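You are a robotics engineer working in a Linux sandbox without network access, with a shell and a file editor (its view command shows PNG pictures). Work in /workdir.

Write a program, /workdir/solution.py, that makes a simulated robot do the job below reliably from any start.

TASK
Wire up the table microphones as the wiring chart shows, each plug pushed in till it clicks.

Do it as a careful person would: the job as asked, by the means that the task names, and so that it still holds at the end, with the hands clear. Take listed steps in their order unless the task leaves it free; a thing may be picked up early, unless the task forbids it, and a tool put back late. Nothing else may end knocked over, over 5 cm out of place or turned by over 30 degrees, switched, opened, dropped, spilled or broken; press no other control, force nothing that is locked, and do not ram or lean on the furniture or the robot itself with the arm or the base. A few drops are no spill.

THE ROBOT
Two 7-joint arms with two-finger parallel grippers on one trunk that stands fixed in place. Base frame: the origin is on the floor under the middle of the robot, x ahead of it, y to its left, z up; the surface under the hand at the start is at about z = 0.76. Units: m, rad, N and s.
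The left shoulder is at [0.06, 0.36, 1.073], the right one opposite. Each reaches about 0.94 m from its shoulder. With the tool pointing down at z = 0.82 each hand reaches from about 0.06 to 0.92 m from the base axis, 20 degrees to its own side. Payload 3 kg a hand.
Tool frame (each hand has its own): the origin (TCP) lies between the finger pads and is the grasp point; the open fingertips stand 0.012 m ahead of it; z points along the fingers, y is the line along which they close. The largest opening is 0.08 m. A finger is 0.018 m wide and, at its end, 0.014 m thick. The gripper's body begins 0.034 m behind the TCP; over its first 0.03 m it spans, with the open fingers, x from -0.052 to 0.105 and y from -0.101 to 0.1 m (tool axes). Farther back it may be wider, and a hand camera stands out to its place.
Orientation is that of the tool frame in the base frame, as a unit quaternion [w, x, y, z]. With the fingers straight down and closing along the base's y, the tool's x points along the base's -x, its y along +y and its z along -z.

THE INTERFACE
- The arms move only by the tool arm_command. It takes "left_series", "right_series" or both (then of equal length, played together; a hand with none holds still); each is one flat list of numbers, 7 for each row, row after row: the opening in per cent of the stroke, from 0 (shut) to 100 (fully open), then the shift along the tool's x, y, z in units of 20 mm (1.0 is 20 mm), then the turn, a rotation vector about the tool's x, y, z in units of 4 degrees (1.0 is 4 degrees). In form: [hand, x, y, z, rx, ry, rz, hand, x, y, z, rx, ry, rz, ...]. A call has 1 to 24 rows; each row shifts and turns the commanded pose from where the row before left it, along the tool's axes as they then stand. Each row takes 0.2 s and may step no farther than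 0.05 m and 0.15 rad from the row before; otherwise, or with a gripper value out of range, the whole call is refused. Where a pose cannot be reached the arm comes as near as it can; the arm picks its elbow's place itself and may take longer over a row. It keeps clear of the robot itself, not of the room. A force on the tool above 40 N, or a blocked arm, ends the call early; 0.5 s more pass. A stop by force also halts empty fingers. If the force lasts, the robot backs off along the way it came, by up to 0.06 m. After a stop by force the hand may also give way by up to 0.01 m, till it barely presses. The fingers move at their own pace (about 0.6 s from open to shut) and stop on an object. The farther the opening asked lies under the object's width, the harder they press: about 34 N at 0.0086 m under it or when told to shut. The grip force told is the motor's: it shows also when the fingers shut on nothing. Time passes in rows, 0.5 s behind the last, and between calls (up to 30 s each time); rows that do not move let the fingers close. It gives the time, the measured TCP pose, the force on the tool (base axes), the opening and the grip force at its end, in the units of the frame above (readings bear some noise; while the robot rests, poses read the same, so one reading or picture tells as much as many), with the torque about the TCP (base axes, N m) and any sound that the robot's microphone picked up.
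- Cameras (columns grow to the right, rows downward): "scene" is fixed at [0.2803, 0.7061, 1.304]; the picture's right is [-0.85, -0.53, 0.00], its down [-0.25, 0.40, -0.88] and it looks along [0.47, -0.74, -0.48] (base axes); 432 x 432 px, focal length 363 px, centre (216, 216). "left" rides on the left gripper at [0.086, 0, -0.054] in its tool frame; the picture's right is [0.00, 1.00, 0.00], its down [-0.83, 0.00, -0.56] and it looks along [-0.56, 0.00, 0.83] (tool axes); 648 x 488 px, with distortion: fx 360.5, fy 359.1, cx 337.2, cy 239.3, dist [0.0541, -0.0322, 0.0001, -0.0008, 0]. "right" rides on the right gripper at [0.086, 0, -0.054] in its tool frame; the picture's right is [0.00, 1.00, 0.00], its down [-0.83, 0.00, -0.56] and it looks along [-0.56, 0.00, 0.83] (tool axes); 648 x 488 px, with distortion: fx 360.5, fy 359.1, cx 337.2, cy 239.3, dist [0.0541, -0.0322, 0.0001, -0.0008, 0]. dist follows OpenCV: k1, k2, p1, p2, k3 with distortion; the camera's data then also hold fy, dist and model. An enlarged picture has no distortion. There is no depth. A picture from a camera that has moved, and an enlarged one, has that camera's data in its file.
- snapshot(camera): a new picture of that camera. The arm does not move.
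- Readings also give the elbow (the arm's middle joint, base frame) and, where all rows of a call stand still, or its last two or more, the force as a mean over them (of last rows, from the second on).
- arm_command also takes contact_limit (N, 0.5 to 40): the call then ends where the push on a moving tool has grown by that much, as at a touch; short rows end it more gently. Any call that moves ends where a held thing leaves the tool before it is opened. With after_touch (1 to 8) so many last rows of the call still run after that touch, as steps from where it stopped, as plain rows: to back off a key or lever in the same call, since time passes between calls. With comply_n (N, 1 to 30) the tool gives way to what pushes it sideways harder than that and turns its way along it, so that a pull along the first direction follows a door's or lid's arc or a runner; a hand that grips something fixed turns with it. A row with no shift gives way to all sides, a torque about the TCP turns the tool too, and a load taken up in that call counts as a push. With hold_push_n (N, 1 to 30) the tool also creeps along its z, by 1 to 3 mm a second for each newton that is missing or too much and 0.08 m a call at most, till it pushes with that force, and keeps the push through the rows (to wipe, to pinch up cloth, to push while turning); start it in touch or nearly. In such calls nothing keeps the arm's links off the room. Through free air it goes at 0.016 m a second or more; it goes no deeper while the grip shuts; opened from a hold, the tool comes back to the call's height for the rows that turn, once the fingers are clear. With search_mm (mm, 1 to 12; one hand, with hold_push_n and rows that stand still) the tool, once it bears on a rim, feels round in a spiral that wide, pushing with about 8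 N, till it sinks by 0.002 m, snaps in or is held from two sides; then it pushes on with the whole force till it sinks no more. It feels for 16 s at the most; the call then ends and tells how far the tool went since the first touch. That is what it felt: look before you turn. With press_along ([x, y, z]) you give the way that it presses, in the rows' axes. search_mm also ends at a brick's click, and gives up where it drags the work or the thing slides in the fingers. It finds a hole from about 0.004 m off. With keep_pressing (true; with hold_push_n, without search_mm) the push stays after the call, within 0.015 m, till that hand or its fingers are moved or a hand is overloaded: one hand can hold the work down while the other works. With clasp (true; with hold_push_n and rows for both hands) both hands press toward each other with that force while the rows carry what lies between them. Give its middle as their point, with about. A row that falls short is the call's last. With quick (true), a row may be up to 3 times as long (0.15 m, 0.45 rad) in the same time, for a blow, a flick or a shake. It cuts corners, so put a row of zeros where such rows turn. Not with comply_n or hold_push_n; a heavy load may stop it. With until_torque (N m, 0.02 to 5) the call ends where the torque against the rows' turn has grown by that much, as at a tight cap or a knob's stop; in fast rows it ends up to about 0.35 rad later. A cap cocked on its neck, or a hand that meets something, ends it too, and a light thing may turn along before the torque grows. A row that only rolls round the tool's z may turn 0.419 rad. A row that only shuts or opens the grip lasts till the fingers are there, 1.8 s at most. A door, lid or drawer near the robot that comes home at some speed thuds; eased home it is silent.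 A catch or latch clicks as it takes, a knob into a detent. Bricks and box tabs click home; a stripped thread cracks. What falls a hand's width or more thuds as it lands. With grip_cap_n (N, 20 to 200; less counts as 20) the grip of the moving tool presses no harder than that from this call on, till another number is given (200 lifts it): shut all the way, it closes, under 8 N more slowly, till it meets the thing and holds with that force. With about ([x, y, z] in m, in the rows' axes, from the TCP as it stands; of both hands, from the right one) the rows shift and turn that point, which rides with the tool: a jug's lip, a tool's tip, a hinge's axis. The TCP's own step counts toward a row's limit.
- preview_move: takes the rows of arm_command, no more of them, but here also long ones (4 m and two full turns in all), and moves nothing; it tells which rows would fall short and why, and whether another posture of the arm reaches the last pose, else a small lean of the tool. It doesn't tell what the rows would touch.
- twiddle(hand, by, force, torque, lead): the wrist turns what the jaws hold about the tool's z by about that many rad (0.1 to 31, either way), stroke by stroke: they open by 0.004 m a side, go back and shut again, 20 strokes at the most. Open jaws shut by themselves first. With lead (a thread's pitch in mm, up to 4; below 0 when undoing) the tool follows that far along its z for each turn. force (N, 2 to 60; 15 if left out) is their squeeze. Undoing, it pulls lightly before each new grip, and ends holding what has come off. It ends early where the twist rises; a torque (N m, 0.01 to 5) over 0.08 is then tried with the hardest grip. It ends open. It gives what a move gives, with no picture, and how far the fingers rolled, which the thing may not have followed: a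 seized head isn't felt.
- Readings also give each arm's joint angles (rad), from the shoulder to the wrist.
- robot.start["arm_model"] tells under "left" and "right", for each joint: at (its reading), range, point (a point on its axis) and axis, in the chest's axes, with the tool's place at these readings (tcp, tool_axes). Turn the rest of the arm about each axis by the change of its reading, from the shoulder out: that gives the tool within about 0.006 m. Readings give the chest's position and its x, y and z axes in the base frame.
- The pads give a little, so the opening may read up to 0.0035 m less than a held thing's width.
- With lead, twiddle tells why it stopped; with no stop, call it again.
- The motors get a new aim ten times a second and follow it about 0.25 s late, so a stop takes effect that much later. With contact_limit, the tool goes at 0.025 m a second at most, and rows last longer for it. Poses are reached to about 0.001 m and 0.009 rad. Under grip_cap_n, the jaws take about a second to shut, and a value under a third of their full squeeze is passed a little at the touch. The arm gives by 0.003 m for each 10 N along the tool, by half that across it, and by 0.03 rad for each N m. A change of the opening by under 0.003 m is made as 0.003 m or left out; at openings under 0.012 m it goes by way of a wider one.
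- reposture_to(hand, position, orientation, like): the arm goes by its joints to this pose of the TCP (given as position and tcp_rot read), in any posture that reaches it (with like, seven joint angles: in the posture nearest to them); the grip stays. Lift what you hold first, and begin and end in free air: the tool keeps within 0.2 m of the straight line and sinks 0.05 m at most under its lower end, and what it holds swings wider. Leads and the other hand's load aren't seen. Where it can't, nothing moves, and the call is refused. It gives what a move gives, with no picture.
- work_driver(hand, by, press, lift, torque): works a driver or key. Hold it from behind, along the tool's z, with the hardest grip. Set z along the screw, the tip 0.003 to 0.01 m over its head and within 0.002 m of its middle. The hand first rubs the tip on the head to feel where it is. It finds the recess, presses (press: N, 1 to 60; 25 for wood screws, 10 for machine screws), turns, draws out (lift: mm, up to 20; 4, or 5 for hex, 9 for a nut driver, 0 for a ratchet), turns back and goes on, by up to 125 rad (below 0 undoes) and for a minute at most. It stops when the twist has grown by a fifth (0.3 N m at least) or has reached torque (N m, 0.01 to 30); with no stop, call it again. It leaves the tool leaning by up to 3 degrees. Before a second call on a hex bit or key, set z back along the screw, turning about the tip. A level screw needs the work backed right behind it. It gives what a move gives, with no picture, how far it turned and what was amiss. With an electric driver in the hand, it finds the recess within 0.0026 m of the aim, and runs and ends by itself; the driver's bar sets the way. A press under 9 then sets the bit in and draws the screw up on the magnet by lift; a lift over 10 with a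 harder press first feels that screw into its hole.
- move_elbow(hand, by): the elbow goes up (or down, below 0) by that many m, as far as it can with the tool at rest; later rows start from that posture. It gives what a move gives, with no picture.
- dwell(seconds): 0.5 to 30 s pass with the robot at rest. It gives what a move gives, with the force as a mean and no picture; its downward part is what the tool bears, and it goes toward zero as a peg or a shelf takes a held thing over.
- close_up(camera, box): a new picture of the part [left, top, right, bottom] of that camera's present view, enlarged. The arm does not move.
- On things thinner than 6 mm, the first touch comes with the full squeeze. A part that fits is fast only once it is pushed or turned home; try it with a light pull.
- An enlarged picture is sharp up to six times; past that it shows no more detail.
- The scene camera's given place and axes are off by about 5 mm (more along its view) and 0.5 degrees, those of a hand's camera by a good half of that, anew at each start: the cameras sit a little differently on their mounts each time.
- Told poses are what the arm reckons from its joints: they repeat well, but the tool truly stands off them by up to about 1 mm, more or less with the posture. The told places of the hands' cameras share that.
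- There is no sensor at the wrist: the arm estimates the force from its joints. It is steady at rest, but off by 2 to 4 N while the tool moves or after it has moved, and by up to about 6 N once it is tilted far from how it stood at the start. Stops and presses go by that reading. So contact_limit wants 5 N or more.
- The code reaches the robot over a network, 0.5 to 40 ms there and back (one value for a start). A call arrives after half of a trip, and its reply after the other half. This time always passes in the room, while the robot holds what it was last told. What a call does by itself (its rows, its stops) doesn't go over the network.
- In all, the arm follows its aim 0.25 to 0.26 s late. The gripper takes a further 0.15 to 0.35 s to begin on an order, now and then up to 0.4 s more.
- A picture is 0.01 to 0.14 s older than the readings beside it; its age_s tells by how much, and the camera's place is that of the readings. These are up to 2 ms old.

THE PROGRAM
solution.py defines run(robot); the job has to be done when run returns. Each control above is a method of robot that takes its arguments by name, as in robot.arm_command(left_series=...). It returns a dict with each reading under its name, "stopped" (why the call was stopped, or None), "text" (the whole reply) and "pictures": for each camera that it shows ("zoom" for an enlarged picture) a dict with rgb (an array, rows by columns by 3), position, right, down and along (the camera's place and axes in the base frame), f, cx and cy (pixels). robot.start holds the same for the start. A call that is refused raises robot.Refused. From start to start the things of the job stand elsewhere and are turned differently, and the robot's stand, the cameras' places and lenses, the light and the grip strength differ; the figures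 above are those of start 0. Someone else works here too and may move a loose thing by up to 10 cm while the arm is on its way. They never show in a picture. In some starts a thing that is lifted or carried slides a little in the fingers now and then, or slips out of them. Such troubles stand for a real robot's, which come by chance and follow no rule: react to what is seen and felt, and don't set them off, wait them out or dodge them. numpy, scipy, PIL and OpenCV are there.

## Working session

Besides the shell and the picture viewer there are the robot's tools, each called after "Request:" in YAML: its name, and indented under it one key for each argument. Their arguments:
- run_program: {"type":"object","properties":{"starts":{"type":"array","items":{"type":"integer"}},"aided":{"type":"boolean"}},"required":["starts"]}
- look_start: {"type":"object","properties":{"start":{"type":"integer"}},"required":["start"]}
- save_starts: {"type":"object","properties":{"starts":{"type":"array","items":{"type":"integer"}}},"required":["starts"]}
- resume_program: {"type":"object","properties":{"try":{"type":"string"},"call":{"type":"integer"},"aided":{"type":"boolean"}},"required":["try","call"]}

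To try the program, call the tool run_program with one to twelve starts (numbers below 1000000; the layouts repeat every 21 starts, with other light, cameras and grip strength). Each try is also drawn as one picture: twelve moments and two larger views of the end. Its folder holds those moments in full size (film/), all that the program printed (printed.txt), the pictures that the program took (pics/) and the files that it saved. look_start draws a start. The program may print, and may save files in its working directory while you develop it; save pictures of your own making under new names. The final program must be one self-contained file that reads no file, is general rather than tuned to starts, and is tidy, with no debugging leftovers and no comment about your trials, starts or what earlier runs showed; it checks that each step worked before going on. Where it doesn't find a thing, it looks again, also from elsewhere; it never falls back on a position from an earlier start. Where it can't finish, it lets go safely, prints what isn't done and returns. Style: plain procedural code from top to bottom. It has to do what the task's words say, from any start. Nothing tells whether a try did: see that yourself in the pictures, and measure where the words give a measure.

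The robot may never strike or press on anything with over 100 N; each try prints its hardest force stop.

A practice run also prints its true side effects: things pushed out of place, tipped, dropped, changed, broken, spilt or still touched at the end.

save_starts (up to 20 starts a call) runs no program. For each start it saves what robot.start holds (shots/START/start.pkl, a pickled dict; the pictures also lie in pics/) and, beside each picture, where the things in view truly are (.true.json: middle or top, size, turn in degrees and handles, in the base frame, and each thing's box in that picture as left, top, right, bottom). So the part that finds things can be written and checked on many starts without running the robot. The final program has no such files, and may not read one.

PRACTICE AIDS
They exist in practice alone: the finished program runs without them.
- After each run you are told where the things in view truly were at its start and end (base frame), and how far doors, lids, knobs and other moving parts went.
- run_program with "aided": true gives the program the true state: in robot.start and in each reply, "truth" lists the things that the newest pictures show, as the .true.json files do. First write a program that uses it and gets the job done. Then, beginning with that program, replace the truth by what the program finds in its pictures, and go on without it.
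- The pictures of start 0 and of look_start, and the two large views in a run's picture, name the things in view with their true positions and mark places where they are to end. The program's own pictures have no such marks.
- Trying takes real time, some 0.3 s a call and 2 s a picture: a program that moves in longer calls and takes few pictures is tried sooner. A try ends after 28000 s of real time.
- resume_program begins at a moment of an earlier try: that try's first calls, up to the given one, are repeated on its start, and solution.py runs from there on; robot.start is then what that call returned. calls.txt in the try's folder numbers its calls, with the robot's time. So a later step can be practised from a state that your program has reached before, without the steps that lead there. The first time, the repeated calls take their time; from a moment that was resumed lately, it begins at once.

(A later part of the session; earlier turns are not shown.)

```bash
cd /workdir && cat src/g_plan.py
```

```text
# ---------------------------------------------------------------- choosing the next step

CHART = [('control LINE', 'seat 1 IN'), ('seat 1 OUT', 'seat 2 IN'), ('seat 2 OUT', 'seat 3 IN'),
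         ('seat 3 OUT', 'seat 4 IN'), ('control USB', 'call box USB'), ('control REC', 'recorder IN')]
FOR_MOVING = {(hand, grip): 0.0 for hand in SIDE for grip in MOVING_GRIPS}
# How far ahead of the robot a lead may be laid.
LANES = np.arange(0.60, 0.73, 0.0125)


def crowding(plug, grip):
    """How much lies where the fingers and the camera come down for this grip."""
    axes = level_axes(plug['heading'] + grip.turn)

    def most(layer, along, across):
        patch = np.stack(np.meshgrid(along, np.append(across, -across), 0.0), -1)
        return map_at(layer, plug['place'] + patch @ axes.T).max()

    fingers = np.linspace(-0.006, 0.012, 6) - grip.back, np.linspace(0.014, 0.026, 6)
    camera = np.linspace(-0.125, -0.075, 9) - grip.back, np.linspace(0.003, 0.024, 4)
    return (6 * most('plugs', *fingers) + (0.7 if grip.lift > 0.005 else 2) * most('cords', *fingers)
            + (2 * most('plugs', *camera) if grip.tilt > 25 else 0))


def loop_corners(pair):
    """The two sockets of a pair, and the tip of the loop in which their cord hangs."""
    one, two = map(plug_in, pair)
    tip = (one['place'] + two['place']) / 2 - 0.14 * ahead((one['heading'] + two['heading']) / 2)
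    return np.array([one['place'], two['place'], tip])


def under_loop(place):
    """Whether a place lies where the cord between two wired sockets hangs."""
    loops = [loop_corners(pair) for pair in CHART if all(socket in state['wired'] for socket in pair)]
    return any(loop[:, 1].min() - 0.032 < place[1] < loop[:, 1].max() + 0.032 and place[0] > loop[2, 0] - 0.015 for loop in loops)


def overlap(plugs, own, pair):
    """How much farther toward their own pair of sockets these plugs have to lie for another pair's cord to hang clear of them."""
    loop = loop_corners(pair)[:, 1]
    side = np.sign(loop_corners(own)[:, 1].mean() - loop.mean())
    return max((side * loop).max() + 0.055 - min(side * plug['place'][1] for plug in plugs), 0)


def outline(lead):
    ends = [plug['place'] + along * ahead(plug['heading']) for plug in lead['plugs'] for along in np.linspace(-0.022, 0.013, 12)]
    return np.vstack([lead['cord'], np.array(ends)[:, :2]])


def apart_from_others(pair, points):
    """How near these points come to the leads that are meant for other pairs."""
    others = [outline(lead) for lead in state['leads'] if lead['pair'] != pair]
    return cdist(np.array(points)[:, :2], np.vstack([np.zeros((1, 2)), *others])).min()


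def covered_by(lead, other):
    """Whether another lead crosses this one and is not seen to lie beneath it."""
    colour, points = lead['plugs'][0]['colour'], outline(lead)
    crossing = points[cdist(points, outline(other)).min(1) < 0.004]
    return other is not lead and len(crossing) > 0 and (colour == other['plugs'][0]['colour'] or map_at(colour, crossing).min() < 0.6)


def map_without(lead):
    """The map of the table as it would be with this lead lifted off."""
    table = {**state['table'], **{layer: state['table'][layer].copy() for layer in ('cords', 'plugs')}}
    for index, cell in enumerate(np.int32((outline(lead) - MAP_CORNER)[:, ::-1] / MAP_GRAIN)):
        for layer in ('cords', 'plugs'):
            cv2.circle(table[layer], cell.tolist(), 6 if index < len(lead['cord']) else 11, 0, -1)
    return table


def clutter(plug):
    """The cost of what lies where a plug would be laid."""
    patch = np.stack(np.meshgrid(np.linspace(-0.034, 0.034, 15), np.linspace(-0.024, 0.024, 15), 0), -1)
    under = plug['place'] + patch @ level_axes(plug['heading']).T
    return (2 * map_at('cords', under[4:-4]).max() + 15 * map_at('plugs', under).max() + 10 * map_at('unseen', under).mean()
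            + 10 * under_loop(plug['place']))


def socket_costs(socket):
    """The hands and grips that can put a plug into a socket, each with a cost for being cramped there."""
    plug = plug_in(socket, 0.0 if socket in STACK_SOCKETS else 0.006)
    costs = {}
    for grip in UPRIGHT_GRIPS + LOW_GRIPS:
        there = grip_stance(plug, grip)
        for hand in SIDE:
            if hand_room(*there) > -0.004 and reaches(hand, *there):
                costs[hand, grip] = max(0.006 - hand_room(*there), 0) / (0.008 if socket in STACK_SOCKETS else 0.003)
    return costs


def cheapest_grip(plug, allowed):
    """Cost, hand and grip of the best way to take a plug, out of the allowed hands and grips."""
    options, doubt = [(np.inf, None, None)], 7 * under_loop(plug['place']) + 5 * ('guessed' in plug)
    failed = [grip for place, grip in state['failed'] if grip and np.linalg.norm(place - plug['place']) < 0.012]
    for grip in dict.fromkeys(grip for _, grip in allowed):
        there = grip_stance(plug, grip)
        hands = [hand for hand in SIDE if (hand, grip) in allowed and reaches(hand, *there)]
        room = hand_room(*there) if hands else 0
        if room > 0.002:
            cost = (grip.dislike + crowding(plug.get('raked from', plug), grip) + max(0.006 - room, 0) / 0.004
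                    + 3.5 * (len(failed) + failed.count(grip)) + doubt)
            options += [(cost + allowed[hand, grip] + 0.3 * (hand != state['working']), hand, grip) for hand in hands]
    return min(options, key=lambda option: option[0])


def trailed(plug, begin, end):
    """Where a lead's loose plug comes to lie when the other end of its cord is taken from one place to another."""
    place, heading = plug['place'], plug['heading']
    for share in np.linspace(0.2, 1, 5):
        away = at_height(place - begin - share * (end - begin), 0)
        pulled = np.linalg.norm(away) - (CORD_LENGTH + 0.015)
        if pulled > 0:
            turn = wrap(heading_of(away) - heading)
            place, heading = place - pulled * ahead(heading + 0.6 * turn), heading + turn * min(pulled / 0.08, 1)
    return {**plug, 'place': place, 'heading': heading}


def cheapest_plugging(plug, other, pair):
    """The best way to put one of a lead's plugs into an open socket of a pair: cost, socket, hand and grip."""
    steps = [(np.inf, None)]
    for socket, partner in (pair, pair[::-1]):
        home = plug_in(socket)
        if 'socket' in plug or socket in state['wired'] or (home['place'][2] > LOW_Z and partner not in state['wired']):
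            continue
        cost, hand, grip = cheapest_grip(plug, state['allowed'][socket])
        if 'socket' not in other and cost < np.inf:
            bend = home['place'] - 0.06 * ahead(home['heading'])
            span = np.linalg.norm((other['place'] - bend)[:2])
            rest = trailed(other, boot_end(plug), bend + 0.04 * (bend - other['place']) / span)
            crossed = (rest['place'][1] - home['place'][1]) * (plug_in(partner)['place'][1] - home['place'][1]) < 0
            doubled = (other['place'] - plug['place']) @ (other['place'] - home['place']) < 0
            swept = np.vstack([np.linspace(rest['place'], end, 30) for end in (other['place'], bend)])
            hooks = np.clip(2.5 - apart_from_others(pair, swept) / 0.01, 0, 1)
            cost += (25 * max(0.24 - span, 0) + 4 * max(span - 0.28, 0) + 2 * crossed + 20 * doubled + 7 * hooks
                     + min(cheapest_grip(rest, state['allowed'][partner])[0], 2.5 + cheapest_grip(rest, FOR_MOVING)[0], 8))
        steps.append((cost, socket, hand, grip))
    return min(steps, key=lambda step: step[0])


def ease_of(plugs, pair):
    return min(cheapest_plugging(*plugs, pair)[0], cheapest_plugging(*plugs[::-1], pair)[0])


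def can_carry(hand, grip, way):
    """Whether a hand with this grip on a plug has the reach and the room to take it along this way."""
    held = {'hand': hand, 'tilt': grip.tilt, 'turn': grip.turn, 'middle': np.array([0, 0, 0.012])}
    stances = [holding_stance(held, plug) for plug in way]
    return all(reaches(hand, *there) for there in stances) and all(hand_room(*there) > 0.008 for there in stances[:2])


def best_spot(plug, other, pair):
    """The best way to lay the loose plug of a half wired lead where it is easier to take: cost, hand, grip and plug as laid."""
    grips = sorted((cheapest_grip(plug, {(hand, grip): 0.0 for grip in MOVING_GRIPS}) for hand in SIDE), key=lambda option: option[0])
    bend, spots = other['place'] - 0.07 * ahead(other['heading']), [(np.inf, None)]
    for x, y in product(LANES[::2], bend[1] + np.arange(-0.225, 0.23, 0.025)):
        away = np.array([x - bend[0], y - bend[1], 0])
        moved = {**plug, 'place': np.array([x, y, PLUG_Z]), 'heading': heading_of(away)}
        way = np.linalg.norm(moved['place'] - plug['place'])
        if 0.13 < np.linalg.norm(away) < 0.235 and way > 0.03:
            spots += [(cost + 3 * way + clutter(moved) + ease_of((moved, other), pair), hand, grip, moved)
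                      for cost, hand, grip in grips if grip and can_carry(hand, grip, [moved])]
    return min(spots, key=lambda spot: spot[0])


def lifts_for(lead):
    """The ways to lift a loose lead off the table, best first: cost, hand, grip and the plugs, the taken one first."""
    lifts, covered = [], 4 * sum(covered_by(lead, other) for other in state['leads'])
    for plugs, (hand, grip) in product((lead['plugs'], lead['plugs'][::-1]), FOR_MOVING):
        cost = cheapest_grip(plugs[0], {(hand, grip): covered})[0]
        if cost < np.inf and can_carry(hand, grip, peeling(*plugs, hand)[2:]):
            lifts.append((cost, hand, grip, plugs))
    return sorted(lifts, key=lambda lift: lift[0])


def lanes_for(lead):
    """The other places where a lead could lie straight along the table: the cost of what lies there, and its plugs."""
    lanes = []
    for x, y in product(LANES, np.linspace(table_end('right'), table_end('left') - LEAD_SPAN, 34)):
        plugs = [{'colour': lead['plugs'][0]['colour'], 'place': np.array([x, end, PLUG_Z]), 'heading': heading}
                 for end, heading in ((y, -90), (y + LEAD_SPAN, 90))]
        if cdist(*([plug['place'] for plug in two] for two in (plugs, lead['plugs']))).min(1).max() < 0.025:
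            continue
        band = np.stack(np.meshgrid(x + np.linspace(-0.024, 0.024, 17), np.linspace(y, y + LEAD_SPAN, 80)), -1)
        cords = map_at('cords', band)
        lanes.append((sum(map(clutter, plugs)) + 6 * cords[:, 5:-5].max() + 3 * cords.max() + 10 * map_at('unseen', band).max()
                      + 10 * any(map(under_loop, band[::8, 8])), plugs))
    return lanes


def best_lane(lead, fault, care):
    """The best way to lift a loose lead and lay it down elsewhere: cost, hand, grip, and its plugs before and after.

    Fault gives a further cost for where its plugs would lie; care is how much the ease of plugging them in counts.
    """
    lifts, best = lifts_for(lead), (np.inf, None)
    whole, state['table'] = state['table'], map_without(lead)
    for cost, laid in sorted(((cost + fault(laid), laid) for cost, laid in lanes_for(lead)), key=lambda lane: lane[0]):
        if not lifts or cost + lifts[0][0] >= best[0]:
            break
        cost += care * min(ease_of(laid, lead['pair']), 15)
        for (lift, hand, grip, plugs), moved in product(lifts, (laid, laid[::-1])):
            total = cost + lift + 0.5 * (np.sign(moved[0]['heading']) != np.sign(wrap(plugs[0]['heading'])))
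            if total < best[0] and can_carry(hand, grip, peeling(*moved)):
                best = total, hand, grip, plugs, moved
    state['table'] = whole
    return best


def best_stroke(lead, plug, other, pair=None):
    """How to draw a cord aside with shut fingers, so that this plug of it comes to lie better: cost, hand, begin and end."""
    cord = np.column_stack([lead['cord'], np.full(len(lead['cord']), TABLE_Z + 0.0161)])
    strokes, stuck = [(np.inf, None)], cheapest_grip(plug, FOR_MOVING)[0] > 5
    for before, spot, after in zip(cord[::2], cord[2::2], cord[4::2]):
        far = np.linalg.norm((spot - plug['place'])[:2])
        for across in (leftward(heading_of(after - before)), leftward(heading_of(before - after))) if far < 0.17 else ():
            begin = spot - (0.014 + 0.006 * abs(across[1])) * across
            for length in (0.05, 0.07, 0.09, 0.11, 0.13):
                end = begin + length * across
                hands = [hand for hand in SIDE if reaches(hand, begin, 0, 20) and reaches(hand, end, 0, 20)]
                if (not hands or end[0] < min(TABLE_EDGE_X + 0.06, begin[0]) or min(hand_room(begin, 0, 20), hand_room(end, 0, 20)) < 0.003
                        or 'socket' in other and np.linalg.norm(end - other['place']) > CORD_LENGTH - 0.02):
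                    break
                moved = {**plug, 'place': plug['place'] + (length - 0.016) * np.clip(1.05 - 5 * far, 0, 0.8) * across, 'raked from': plug}
                then = cheapest_plugging(moved, other, pair)[0] if pair else np.inf
                if stuck:
                    nearer = abs(plug['place'][0] - 0.65) - abs(moved['place'][0] - 0.65)
                    then = min(then, 6 + cheapest_grip(moved, FOR_MOVING)[0], 15 - 40 * nearer)
                way = np.linspace(begin, end, 16)
                cost = (then + 20 * length + 10 * abs(far - 0.06) + 3 * map_at('plugs', way).max() + 1.5 * map_at('cords', way[:1])[0]
                        + 0.7 * map_at('cords', way[8:]).max() + 25 * (under_loop(begin) or under_loop(end))
                        + 200 * np.clip(0.035 - apart_from_others(lead['pair'], [moved['place'], end]), 0, 0.02)
                        + 2 * sum(np.linalg.norm(place - begin) < 0.02 for place, grip in state['failed'] if not grip))
                strokes.append((cost, min(hands, key=lambda hand: hand != state['working']), begin, end))
    return min(strokes, key=lambda stroke: stroke[0])


def setting_aside(lead):
    """The ways to lay a loose lead in a free lane, out of the way of the pairs that come before its own."""
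    index = CHART.index(lead['pair'])
    earlier = [pair for pair in CHART[:index] if len(wired_of(pair)) < 2]
    # The lead that is needed last goes nearest to the robot, so that no other is drawn across it.
    lane = LANES[0] + 0.05 * sum(hand_for(pair) == hand_for(lead['pair']) for pair in CHART[index + 1:])

    def fault(plugs):
        return 25 * abs(plugs[0]['place'][0] - lane) + sum(
            (150 if pair == earlier[0] else 20) * overlap(plugs, lead['pair'], pair) for pair in earlier)

    cost, *how = best_lane(lead, fault, 0.5)
    steps = [(cost, move_lead, *how)]
    if min(cheapest_grip(plug, FOR_MOVING)[0] for plug in lead['plugs']) > 5:
        for plugs in (lead['plugs'], lead['plugs'][::-1]):
            cost, *stroke = best_stroke(lead, *plugs)
            steps.append((cost + 5, rake, *stroke))
    return steps


def clearing_steps(pair):
    """The ways to take a later lead away from where a pair's cord will hang, or else to part it from the pair's own lead."""
    spares, steps = [lead for lead in state['leads'] if lead['pair'] != pair], []
    for lead in spares:
        amiss = overlap(lead['plugs'], lead['pair'], pair)
        steps += [step for step in (setting_aside(lead) if amiss > 0.015 else ())
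                  if step[0] < 32 and (step[1] is rake or overlap(step[-1], lead['pair'], pair) < amiss - 0.014)]
    for own, lead in product(state['leads'], spares) if not steps else ():
        if own['pair'] == pair and covered_by(own, lead):
            steps += [step for step in setting_aside(lead) + ([] if wired_of(pair) else setting_aside(own)) if step[0] < 20]
    return steps


def wiring_steps(lead, pair):
    """The ways to plug in one of a lead's plugs and, where none is easy, to move or rake it to a better place first."""
    steps, ends, extra = [], (lead['plugs'], lead['plugs'][::-1]), 3 + state['moves']
    for plug, other in ends:
        cost, *how = cheapest_plugging(plug, other, pair)
        steps.append((cost + 6 * ('socket' in other and lead['margin'] < 3), plug_up, plug, other, *how))
    if extra + 1 < min(step[0] for step in steps):
        if wired_of(pair):
            cost, *how = best_spot(*ends[1], pair)
            steps.append((extra + cost, move_plug, ends[1][0], *how))
        else:
            cost, *how = best_lane(lead, lambda plugs: 0, 1)
            steps.append((extra + cost, move_lead, *how))
        for plug, other in ends[bool(wired_of(pair)):]:
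            cost, *stroke = best_stroke(lead, plug, other, pair)
            steps.append((extra + cost + 3 * (not wired_of(pair)), rake, *stroke))
    return [step for step in steps if step[0] < np.inf]


# ---------------------------------------------------------------- the job

def note_wired(socket):
    state['wired'].append(socket)
    state['latched'][socket] = state['clicked']
    note_obstacles()


def put_down(held, plug):
    if still_holds(held):
        carry(held, {**plug, 'place': plug['place'] + 0.02 * UP})
    lay_down(held)


def plug_up(plug, other, socket, hand, grip):
    """Takes a plug from the table to a socket and pushes it home."""
    state['clicked'] = False
    if not measure_socket(hand, socket):
        dbg('  socket not seen')
        if socket not in STACK_SOCKETS and squeeze_home(socket):
            note_wired(socket)
        return
    held = pick_up(hand, plug, grip)
    if not held:
        return
    if not start_plug(held, socket):
        if 'socket' in other:
            put_down(held, plug)
        else:
            lay_down(held)
    elif socket in STACK_SOCKETS:
        if push_home(held, socket):
            note_wired(socket)
    else:
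        leave_started(held, socket)
        if state['clicked'] or squeeze_home(socket):
            note_wired(socket)


def move_plug(plug, hand, grip, moved):
    """Lays the loose plug of a half wired lead somewhere else, drawing it away from the units first."""
    held = pick_up(hand, plug, grip)
    if held:
        if moved['place'][0] < plug['place'][0] - 0.03:
            shift(hand, (moved['place'] - plug['place']) * [1, 0, 0])
        put_down(held, moved)


def move_lead(hand, grip, plugs, moved):
    """Lifts a loose lead whole and lays it down elsewhere; if it were dragged, its plug would catch on other leads."""
    held = pick_up(hand, plugs[0], grip)
    if held:
        point, *angles = stance(hand)
        way = peeling(*plugs, hand)[2:] + peeling(*moved)[:0:-1]
        go(hand, [(point + 0.04 * UP, *angles)] + [holding_stance(held, plug) for plug in way], 0.025)
        dbg('  laid', 1000 * (stance(hand)[0] - holding_stance(held, way[-1])[0]))
        lay_down(held)


def take_cheapest(steps):
    cost, step, *details = min(steps, key=lambda step: step[0])
    dbg_step(cost, step, details, steps)
    step(*details)
    return step


def hand_for(pair):
    return 'left' if pair[0] in STACK_SOCKETS else 'right'


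def wired_of(pair):
    return [socket for socket in pair if socket in state['wired']]


def sort_leads(pair, misses):
    """Finds a lead for this pair and for each other open pair on its side; gives this pair's, or None.

    It is None too at a first look that does not show them all.
    """
    colour, limit = plug_in(pair[0])['colour'], 36 + 18 * misses
    others = [other for other in CHART[::-1] if other != pair and hand_for(other) == hand_for(pair) and not wired_of(other)]
    found, own = {colour: find_leads(colour, *wired_of(pair), limit=limit)}, []
    if found[colour] and (not wired_of(pair) or 'socket' in found[colour][0]['plugs'][0]):
        own = [found[colour].pop(0)]
    elif misses > 1:
        own = half_seen_leads(colour, *wired_of(pair))
    state['leads'] = [{**lead, 'pair': pair} for lead in own]
    for other in others:
        colour = plug_in(other[0])['colour']
        if colour not in found:
            found[colour] = find_leads(colour, limit=limit)
        if found[colour]:
            state['leads'].append({**found[colour].pop(), 'pair': other})
    dbg('SCAN', pair, wired_of(pair), len(state['leads']) - len(own), len(others), [(round(float(l['cost'])), round(float(l['margin'])), int(covered_by(state['leads'][0], l)) if l['pair'] != pair else 0) for l in state['leads']] if own else [])
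    return state['leads'][0] if own and (len(state['leads']) > len(others) or misses or wired_of(pair)) else None


def wire(pair):
    """Joins two sockets with a lead, looking at the table anew before every step."""
    state['moves'], misses, clearings = 0, 0, 0
    for _ in range(20):
        if len(wired_of(pair)) == 2 or misses > 2 or state['snags'] > 2:
            break
        scan_table(SIDE if misses else [hand_for(pair)], 0.07 * (misses > 1))
        state['allowed'] = {socket: socket_costs(socket) for sockets in CHART for socket in sockets}
        own = sort_leads(pair, misses)
        steps = clearing_steps(pair) if clearings < 8 else []
        if steps:
            dbg('  CLEAR')
            clearings += 1
            take_cheapest(steps)
            continue
        steps = wiring_steps(own, pair) if own else []
        misses = 0 if steps else misses + 1
        if steps and take_cheapest(steps) is not plug_up:
            state['moves'] += 1


def bars_a_socket(pair):
    """Whether this pair's upper plug would bar the way to a lower socket of the stack that comes before it."""
    return pair[1] in STACK_SOCKETS and any(lower in STACK_SOCKETS and lower not in state['wired'] for lower, _ in CHART[:CHART.index(pair)])


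def run(robot):
    start(robot)
    sockets = [socket for pair in CHART for socket in pair]
    try:
        for last in (False, False, True) if survey_units() else ():
            for pair in CHART:
                if last or not bars_a_socket(pair):
                    wire(pair)
            check_sockets()
            for socket in state['wired'][:]:
                if not state['latched'][socket] and socket not in STACK_SOCKETS:
                    state['wired'].remove(socket)
                    state['clicked'] = False
                    if squeeze_home(socket):
                        note_wired(socket)
            if len(state['wired']) == len(sockets) or state['snags'] > 2:
                break
    except robot.Refused as refusal:
        print('A move was refused:', refusal)
        if state['held']:
            lay_down(state['held'])
    for hand in SIDE:
        park(hand)
    missing = [socket for socket in sockets if not (socket in state['wired'] and state['latched'][socket])]
    dbg('END', missing)
    print('Not plugged in till it clicked: ' + ', '.join(missing) if missing else 'All leads are plugged in.')
```

```bash
cd /workdir && cat src/d_leads.py; cat dev/dbg.py; cat dev/rlib.py
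```

```text
# ---------------------------------------------------------------- plugs and cords

PLUG_Z, CORD_LENGTH, LEAD_SPAN = 0.7665, 0.284, 0.322
BODY_LENGTH, BODY_HEIGHT, BOOT_LENGTH, BOOT_WIDTH = 0.026, 0.013, 0.010, 0.009
BODY_WIDTH = {'blue': 0.016, 'white': 0.016, 'red': 0.013}
TIP_LENGTH = {'blue': 0.013, 'white': 0.009, 'red': 0.014}
FULL_LEVEL = {'blue': 60.0, 'white': 110.0, 'red': 60.0}
MAP_CORNER, MAP_END, MAP_GRAIN = np.array([0.48, -1.0]), np.array([0.92, 0.80]), 0.001


def plug_in(socket, short_by=0.0):
    """The plug as it stands in a socket."""
    unit = unit_of(socket)
    return {'colour': unit['sockets'][socket][0], 'heading': unit['heading'], 'socket': socket,
            'place': socket_place(unit, socket) - (BODY_LENGTH / 2 + short_by) * ahead(unit['heading'])}


def boot_end(plug):
    return plug['place'] - (BODY_LENGTH / 2 + BOOT_LENGTH) * ahead(plug['heading'])


def obstacles():
    """The units and the plugs in them as boxes: middle, axes and half sizes."""
    boxes = [(unit['place'] + unit['size'][0] / 2 * ahead(unit['heading']), level_axes(unit['heading']),
              np.array(unit['size']) * [0.5, 0.5, 1]) for unit in state['units'].values()]
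    for plug in map(plug_in, state['wired']):
        boxes.append((plug['place'] - BOOT_LENGTH / 2 * ahead(plug['heading']), level_axes(plug['heading']),
                      np.array([0.020, 0.012, 0.009])))
    return boxes


def box_corners(half):
    return np.array([[x, y, z] for x in (-1, 1) for y in (-1, 1) for z in (-1, 1)]) * half


def mark_colours(view):
    """Adds to a picture from above how much each colour stands out in narrow things on the table."""
    view['free'] = clear_of_fingers(view)
    for middle, axes, half in obstacles():
        corners = middle + box_corners(half) @ axes.T
        corners[:, 2] = np.maximum(corners[:, 2], TABLE_Z + 0.012)
        if abs(middle[1] - view['origin'][1]) < 0.5:
            cv2.fillConvexPoly(view['free'], cv2.convexHull(project(view, corners).astype(np.int32)), 0)
    for colour, full in FULL_LEVEL.items():
        level = blur(colour_level(view['rgb'], colour), 0.7)
        view[colour] = cv2.morphologyEx(level, cv2.MORPH_TOPHAT, np.ones((41, 41), np.uint8)) / full
    return view


def map_strip(views, places):
    """Whether each place is unseen, and how strongly the nearest picture shows each colour there.

    The lamps' reflections are white too, but they move with the camera: white has to show in two pictures.
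    """
    pixels, blank = [project(view, places) for view in views], np.zeros(places.shape[:2])
    distances = [np.where(sample(view['free'], seen) > 0.99, np.linalg.norm(places - view['origin'], axis=-1), 9)
                 for view, seen in zip(views, pixels)]
    order = np.argsort(distances + [blank + 5], axis=0)[:2]
    layers = [order[0] == len(views)]
    for colour in FULL_LEVEL:
        levels = np.array([sample(view[colour], seen) for view, seen in zip(views, pixels)] + [blank])
        first, second = np.take_along_axis(levels, order, 0)
        layers.append(np.where(order[1] < len(views), np.minimum(first, second), first) if colour == 'white' else first)
    return np.float32(layers)


def map_table(views):
    """Maps from above of each colour, of the wide things of each colour, and of all cords and plugs."""
    x, y = np.meshgrid(*(np.arange(a, b, MAP_GRAIN) for a, b in zip(MAP_CORNER, MAP_END)), indexing='ij')
    strips = np.array_split(np.dstack([x, y, np.full_like(x, PLUG_Z - 0.002)]), 30, axis=1)
    table = dict(zip(['unseen', *FULL_LEVEL], np.concatenate([map_strip(views, strip) for strip in strips], axis=2)))
    for colour in FULL_LEVEL:
        table['wide', colour] = cv2.morphologyEx(table[colour], cv2.MORPH_OPEN,
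                                                 cv2.getStructuringElement(cv2.MORPH_ELLIPSE, (9, 9)))
    table['cords'] = np.minimum(np.max([table[colour] for colour in FULL_LEVEL], axis=0), 1)
    table['plugs'] = np.minimum(np.max([table['wide', colour] for colour in FULL_LEVEL], axis=0), 1)
    return table


def map_at(layer, places):
    return sample(state['table'][layer], (places[..., 1::-1] - MAP_CORNER[::-1]) / MAP_GRAIN)


def plug_pattern(colour):
    """Points round a plug, along it and across, and how much of its colour each should show."""
    along, across = (a.ravel() for a in np.meshgrid(np.arange(-0.039, 0.034, 0.002), np.arange(-0.014, 0.0141, 0.002)))
    width = np.select([along > BODY_LENGTH / 2, along > -BODY_LENGTH / 2, along > -BODY_LENGTH / 2 - BOOT_LENGTH],
                      [-1, BODY_WIDTH[colour] + 0.001, 0.008], 0.005)
    shown = np.clip((width / 2 - np.abs(across)) / 0.003 + 0.5, 0, 1)
    if colour == 'white':
        shown[(along > BODY_LENGTH / 2) & (along < BODY_LENGTH / 2 + TIP_LENGTH[colour]) & (np.abs(across) < 0.007)] = 0.5
    return along, across, (shown - shown.mean()) / np.linalg.norm(shown - shown.mean())


def find_plugs(colour):
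    """What looks like a plug of this colour on the table, best seen first."""
    along, across, pattern = plug_pattern(colour)

    def best_fit(place, heading, shifts, turns):
        x, y, turn = (a.reshape(-1, 1) for a in np.meshgrid(place[0] + shifts, place[1] + shifts, heading + turns))
        cos, sin = np.cos(np.radians(turn)), np.sin(np.radians(turn))
        values = map_at(colour, np.stack([x + along * cos - across * sin, y + along * sin + across * cos], -1))
        values -= values.mean(1, keepdims=True)
        fit = values @ pattern / np.sqrt((values ** 2).sum(1) + 0.004 * len(pattern))
        return (x.flat[fit.argmax()], y.flat[fit.argmax()]), turn.flat[fit.argmax()], fit.max()

    wide = blur(state['table']['wide', colour], 4)
    wide[:int((TABLE_EDGE_X - 0.015 - MAP_CORNER[0]) / MAP_GRAIN)] = 0
    found = []
    for cell in np.argwhere((wide == ndimage.maximum_filter(wide, 13)) & (wide > 0.25)):
        place, heading, fit = best_fit(MAP_CORNER + MAP_GRAIN * cell, 0, np.arange(-0.009, 0.01, 0.003), np.arange(0, 360, 10))
        if fit > 0.55:
            place, heading, fit = best_fit(place, heading, np.arange(-0.003, 0.0031, 0.00075), np.arange(-9, 10, 1.5))
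            found.append({'colour': colour, 'place': at_height(place, PLUG_Z), 'heading': wrap(heading), 'fit': fit})
    plugs = []
    for plug in sorted(found, key=lambda plug: -plug['fit']):
        if plug['fit'] > 0.65 and all(np.linalg.norm(plug['place'] - other['place']) > 0.015 for other in plugs):
            plugs.append(plug)
    return plugs[:12]


def follow_cord(plug):
    """The likeliest ways of the cord that leaves a plug: for each length near a cord's, points, last headings and costs."""
    step, turns = 0.005, np.arange(-24, 25, 6)
    ways, headings, costs = boot_end(plug)[None, None, :2], np.array([plug['heading'] + 180.0]), np.zeros(1)
    ends = []
    for length in np.arange(step, CORD_LENGTH + 0.03, step):
        parent, turn = np.repeat(np.arange(len(costs)), len(turns)), np.tile(turns, len(costs))
        headings = headings[parent] + turn
        points = ways[parent, -1] + step * np.column_stack([np.cos(np.radians(headings)), np.sin(np.radians(headings))])
        # A cord that leaves a socket hangs in the air at first, and shows a little off its place.
        unsure = 'socket' in plug and length < 0.03
        costs = costs[parent] + (turn / 20) ** 2 + np.clip(1 - map_at(plug['colour'], points), 0, 0.1 if unsure else 1)
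        order = np.argsort(costs)
        cells = np.round(points[order] / 0.002) @ [1e3, 1e6] + headings[order] % 360 // 12
        keep = order[np.sort(np.unique(cells, return_index=True)[1])[:900]]
        ways, headings, costs = np.concatenate([ways[parent[keep]], points[keep, None]], 1), headings[keep], costs[keep]
        if length > CORD_LENGTH - 0.03:
            ends.append((ways, headings, costs + ((length - CORD_LENGTH) / 0.008) ** 2))
    return ends


def best_way(cord, other=None):
    """The cost and the points of a cord's likeliest way, to another plug if one is given."""
    best = (np.inf, None)
    for ways, headings, costs in cord:
        if other:
            costs = (costs + np.linalg.norm(ways[:, -1] - boot_end(other)[:2], axis=1) / 0.002
                     + (wrap(headings - other['heading']) / 20) ** 2)
        if costs.min() < best[0]:
            best = (costs.min(), ways[costs.argmin()])
    return best


def pairings(plugs, costs, limit):
    """All ways to pair off these plugs, with their cost; two plugs that are left over cost as much as the limit."""
    if not plugs:
        return [(0.0, [])]
    first, *rest = plugs
    ways = [(cost + limit / 2, pairs) for cost, pairs in pairings(rest, costs, limit)]
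    for other in rest:
        if costs[first, other] < limit:
            ways += [(cost + costs[first, other], pairs + [(first, other)])
                     for cost, pairs in pairings([plug for plug in rest if plug != other], costs, limit)]
    return ways


def find_leads(colour, socket=None, limit=36):
    """The leads of a colour from the far left to the near right, one that hangs from this socket first.

    Each has its two plugs, its cord's points, and by how much this pairing beats any other.
    """
    plugs = ([plug_in(socket)] if socket else []) + find_plugs(colour)
    cords = [follow_cord(plug) for plug in plugs]
    ways = [[best_way(cord, plug) for plug in plugs] for cord in cords]
    costs = np.array([[cost for cost, _ in row] for row in ways]).reshape(len(plugs), len(plugs))
    doubt = np.array([40 * max(0.85 - plug.get('fit', 1), 0) for plug in plugs])
    costs = np.minimum(costs, costs.T) + doubt + doubt[:, None]
    (least, pairs), *others = sorted(pairings(list(range(len(plugs))), costs, limit))
    leads = [{'plugs': (plugs[a], plugs[b]), 'cord': min(ways[a][b], ways[b][a], key=lambda way: way[0])[1],
              'margin': next(cost for cost, rival in others if (a, b) not in rival) - least, 'cost': costs[a, b]}
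             for a, b in pairs]
    return sorted(leads, key=lambda lead: ('socket' not in lead['plugs'][0], -lead['cord'].sum(1).mean()))


def half_seen_leads(colour, socket=None):
    """The likeliest lead of which only one plug shows; the other one is taken to lie where its cord ends."""
    leads = []
    for plug in [plug_in(socket)] if socket else find_plugs(colour):
        cost, cord = best_way(follow_cord(plug))
        heading = heading_of(cord[-1] - cord[-2])
        place = at_height(cord[-1], PLUG_Z) + (BOOT_LENGTH + BODY_LENGTH / 2) * ahead(heading)
        if cost < 45 and place[0] > TABLE_EDGE_X:
            leads.append({'plugs': (plug, {'colour': colour, 'place': place, 'heading': heading, 'guessed': True}),
                          'cord': cord, 'margin': 0.0, 'cost': cost})
    return sorted(leads, key=lambda lead: lead['cost'])[:1]


def fit_plug(view, plug, spans):
    """Moves a plug till its outline fits a close picture.

    Spans: how far it may be off along, across and up (m), in heading and in pitch (degrees).
    """
    corners = box_corners(np.array([BODY_LENGTH, BODY_WIDTH[plug['colour']], BODY_HEIGHT]) / 2)
    axes, chance = level_axes(plug['heading']), np.random.default_rng(0)

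    def outlines(changes):
        turns = Rotation.from_euler('ZY', changes[:, 3:] * [1, -1], degrees=True).as_matrix()
        return project(view, plug['place'] + (changes[:, None, :3] + corners @ turns.transpose(0, 2, 1)) @ axes.T)

    level = blur(colour_level(view['rgb'], plug['colour']), 1.0)
    near = project(view, plug['place'] + chance.uniform(-0.012, 0.012, (400, 3)) * [1, 1, 0])
    level = np.minimum(level / max(0.8 * np.percentile(sample(level, near), 85), 0.5 * FULL_LEVEL[plug['colour']]), 1)
    best, spans = np.zeros(5), np.array(spans, float)
    for shrink, reach in ((1, 5.0), (0.5, 3.5), (0.25, 2.5), (0.15, 2.0), (0.08, 2.0)):
        changes = np.clip(best + shrink * spans * chance.uniform(-1, 1, (2000, 5)), -spans, spans)
        hull = cv2.convexHull(outlines(best[None])[0].astype(np.float32), returnPoints=False).ravel()
        begin = outlines(changes)[:, hull]
        run = np.roll(begin, -1, 1) - begin
        length = np.linalg.norm(run, axis=-1)
        outward = (np.stack([run[..., 1], -run[..., 0]], -1) / length[..., None])[:, :, None]
        edge = begin[:, :, None] + run[:, :, None] * np.linspace(0.06, 0.94, 9)[:, None]
        soft = blur(level, reach / 2.5)
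        step = (sample(soft, edge - reach * outward) - sample(soft, edge + reach * outward)).mean(-1)
        fit = (step * length).sum(1) / length.sum(1)
        best = changes[np.argsort(-fit)[:15]].mean(0)
    return {**plug, 'place': plug['place'] + axes @ best[:3], 'heading': plug['heading'] + best[3],
            'pitch': best[4], 'fit': fit.max()}

import pickle
DBG = {'n': 0}
np.set_printoptions(precision=4, suppress=True, linewidth=200)
def dbg(*a):
    def f(x):
        if isinstance(x, (float, np.floating)): return round(float(x), 3 if abs(x) < 1 else 1) if abs(x) > 0.03 else round(float(x), 4)
        if isinstance(x, np.ndarray): return [f(y) for y in x]
        if isinstance(x, (tuple, list)): return [f(y) for y in x]
        return x
    with open('log.txt', 'a') as o: print(f"[{state['now']['t']:.0f}|{DBG['n']}|c{DBG.get('calls', 0)}]", *[f(x) for x in a], file=o)
def dbg_keep(view, tag):
    DBG['n'] += 1
    v = dict(view); v['rgb'] = view['rgb'].astype(np.uint8); v['truth'] = state['now'].get('truth'); v['t'] = state['now']['t']
    v['units'] = state.get('units'); v['wired'] = list(state.get('wired', [])); v['held'] = state.get('held')
    v['state'] = {k: state[k] for k in ('heading', 'opening', 'mount', 'working', 'failed', 'moves') if k in state}; v['calls'] = DBG.get('calls', 0)
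    v['state']['failed'] = [(p, g and tuple(g)) for p, g in state['failed']]
    pickle.dump(v, open(f"v{DBG['n']:03d}_{tag}.pkl", 'wb'))
def dbg_look(hand, tag):
    v = look(hand); dbg_keep(v, tag); return v
def dbg_end():
    dbg('END', len(state['wired']))
    if state.get('units'):
        for hand, stops in (('left', (0.26, 0.0)), ('right', (-0.25, -0.52))):
            for y in stops: travel(hand, np.array([0.62, y, 0.925]), 0, 22); dbg_look(hand, 'end')
def V(*a): return np.array(a, float)
_call = call
def call(name, **arguments):
    DBG['calls'] = DBG.get('calls', 0) + 1
    reply = _call(name, **arguments)
    for line in reply['text'].split('\n'):
        if line.startswith('heard') and 'snap' not in line: dbg('  ', line[:60])
    return reply
def dbg_front(hand, socket):
    if socket not in STACK_SOCKETS: dbg_look(hand, 'front')
def dbg_true():
    out = []
    for t in state['now'].get('truth') or []:
        if 'plug' in t['name']:
            c = t['name'].split()[0]; h = t['yaw'] + 90
            out.append({'colour': c, 'heading': h, 'tilt': t['tilt'], 'place': np.array(t['centre']) - ahead(h) * (TIP_LENGTH[c] - BOOT_LENGTH) / 2})
    return out

def dbg_step(cost, step, d, steps):
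    P = lambda p: f"{p['place'][0]:.2f},{p['place'][1]:.2f},{wrap(p['heading']):.0f}"
    G = lambda h, g: f"{h[0].upper()}{g.tilt}{'r' if g.roll else ''}{'t' if g.turn else ''}{'b' if g.back == 0.015 else ''}"
    n = step.__name__
    if n == 'plug_up': t = f"{d[2].replace('seat ', 'S').replace('control ', '')} {G(d[3], d[4])} c{cost:.0f} @{P(d[0])}"
    elif n == 'move_plug': t = f"move c{cost:.0f} {P(d[0])} {G(d[1], d[2])} > {P(d[3])}"
    elif n == 'move_lead': t = f"hoist {d[2][0]['colour']} c{cost:.0f} {P(d[2][0])} {G(d[0], d[1])} > {P(d[3][0])}"
    else: t = f"rake c{cost:.0f} {d[0][0].upper()} {d[1][0]:.2f},{d[1][1]:.2f} > {d[2][0]:.2f},{d[2][1]:.2f}"
    dbg(' STEP', t, 'of', sorted((round(float(s[0]), 1), s[1].__name__[-4:]) for s in steps)[:6])

def restore(robot, f):
    v = pickle.load(open('/workdir/runs/' + f, 'rb'))
    state.update(v['state']); state.update(robot=robot, now=dict(robot.start), units=v['units'], wired=v['wired'], latched={}, clicked=False, held=v['held'], tipped=1)
    note_obstacles(); return v
def show(tag, hand='right'):
    print(tag, np.round(stance(hand)[0], 3), np.round(stance(hand)[1:], 1), 'q', np.round(state['now'][hand + '_joint angles'], 2), 'elbow', np.round(state['now'][hand + '_elbow'], 2))
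def plugs_true(colour):
    call('snapshot', camera='scene')
    return [[*map(int, np.round(1000 * np.array(t["centre"]))), round(t['yaw'] + 90), t["foot_top_z"]] for t in state['now']['truth'] if 'plug' in t['name'] and colour in t['name']]
def near_true(hand, colour, place):
    v = dbg_look(hand, 'x')
    c = [t for t in state['now']['truth'] if 'plug' in t['name'] and colour in t['name'] and np.linalg.norm(np.array(t['centre']) - place) < 0.06]
    return [(t['centre'], t['foot_top_z'], t['yaw'], t['tilt']) for t in c]
def tp(tag, hand, socket):
    v = dbg_look(hand, tag); home = plug_in(socket); c = home['colour']
    ts = [t for t in state['now']['truth'] if 'plug' in t['name'] and c in t['name'] and np.linalg.norm(np.array(t['centre']) - home['place']) < 0.04]
    rack = [t for t in state['now']['truth'] if 'control' in t['name'] or 'rack' in t['name']]
    if tag == 'first': print(ts, rack)
    dbg(tag, [(np.round(1000 * (np.array(t['centre']) - home['place']) @ level_axes(home['heading']), 1), 'yaw', t['yaw'] + 90 - home['heading'], 'tilt', t['tilt'], t['foot_top_z']) for t in ts],
        'F', np.round(force_on(hand) @ level_axes(home['heading']), 1), 'hand', np.round(1000 * (stance(hand)[0] - home['place']) @ level_axes(home['heading']), 1), np.round(stance(hand)[1:], 1), state['clicked'])
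def rel(tag, hand, socket, ref='white'):
    v = dbg_look(hand, tag); home = plug_in(socket); c = home['colour']
    T = state['now']['truth']
    ts = [t for t in T if 'plug' in t['name'] and c in t['name'] and np.linalg.norm(np.array(t['centre']) - home['place']) < 0.06]
    rs = [t for t in T if 'plug' in t['name'] and ref in t['name'] and abs(t['centre'][2] - 0.784) < 0.004]
    dbg(tag, [(t['centre'], t['yaw'], t['tilt']) for t in ts + rs], [1000 * (np.array(t['centre']) - r['centre']) @ ahead(r['yaw'] + 90) for t in ts for r in rs], state['clicked'])
def replan(robot, run, n, pair):
    import glob
    fs = {int(f.split('/')[-1][1:4]): f for f in glob.glob(f'/workdir/runs/{run}/v*.pkl')}
    v = restore(robot, run + '/' + fs[n].split('/')[-1]); V = []
    while n in fs and fs[n].endswith('_over.pkl') and len(V) < 5:
        w = pickle.load(open(fs[n], 'rb')); n -= 1; w['rgb'] = w['rgb'].astype(np.float32)
        if w['hand'] != v['hand']: break
        V.append(mark_colours(w))
    state.update(table=map_table(V), snags=0, failed=[(p, g and Grip(*g)) for p, g in state['failed']], latched={s: True for s in state['wired']})
    state['allowed'] = {socket: socket_costs(socket) for sockets in CHART for socket in sockets}
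    return sort_leads(pair, 0)
def lowest(colour):
    call('snapshot', camera='scene')
    c = [t for t in state['now']['truth'] if 'plug' in t['name'] and colour in t['name'] and 0.775 < t['centre'][2] < 0.95 and t['centre'][0] < 0.775]
    return [[int(1000 * x) for x in t['centre']] for t in c]
```

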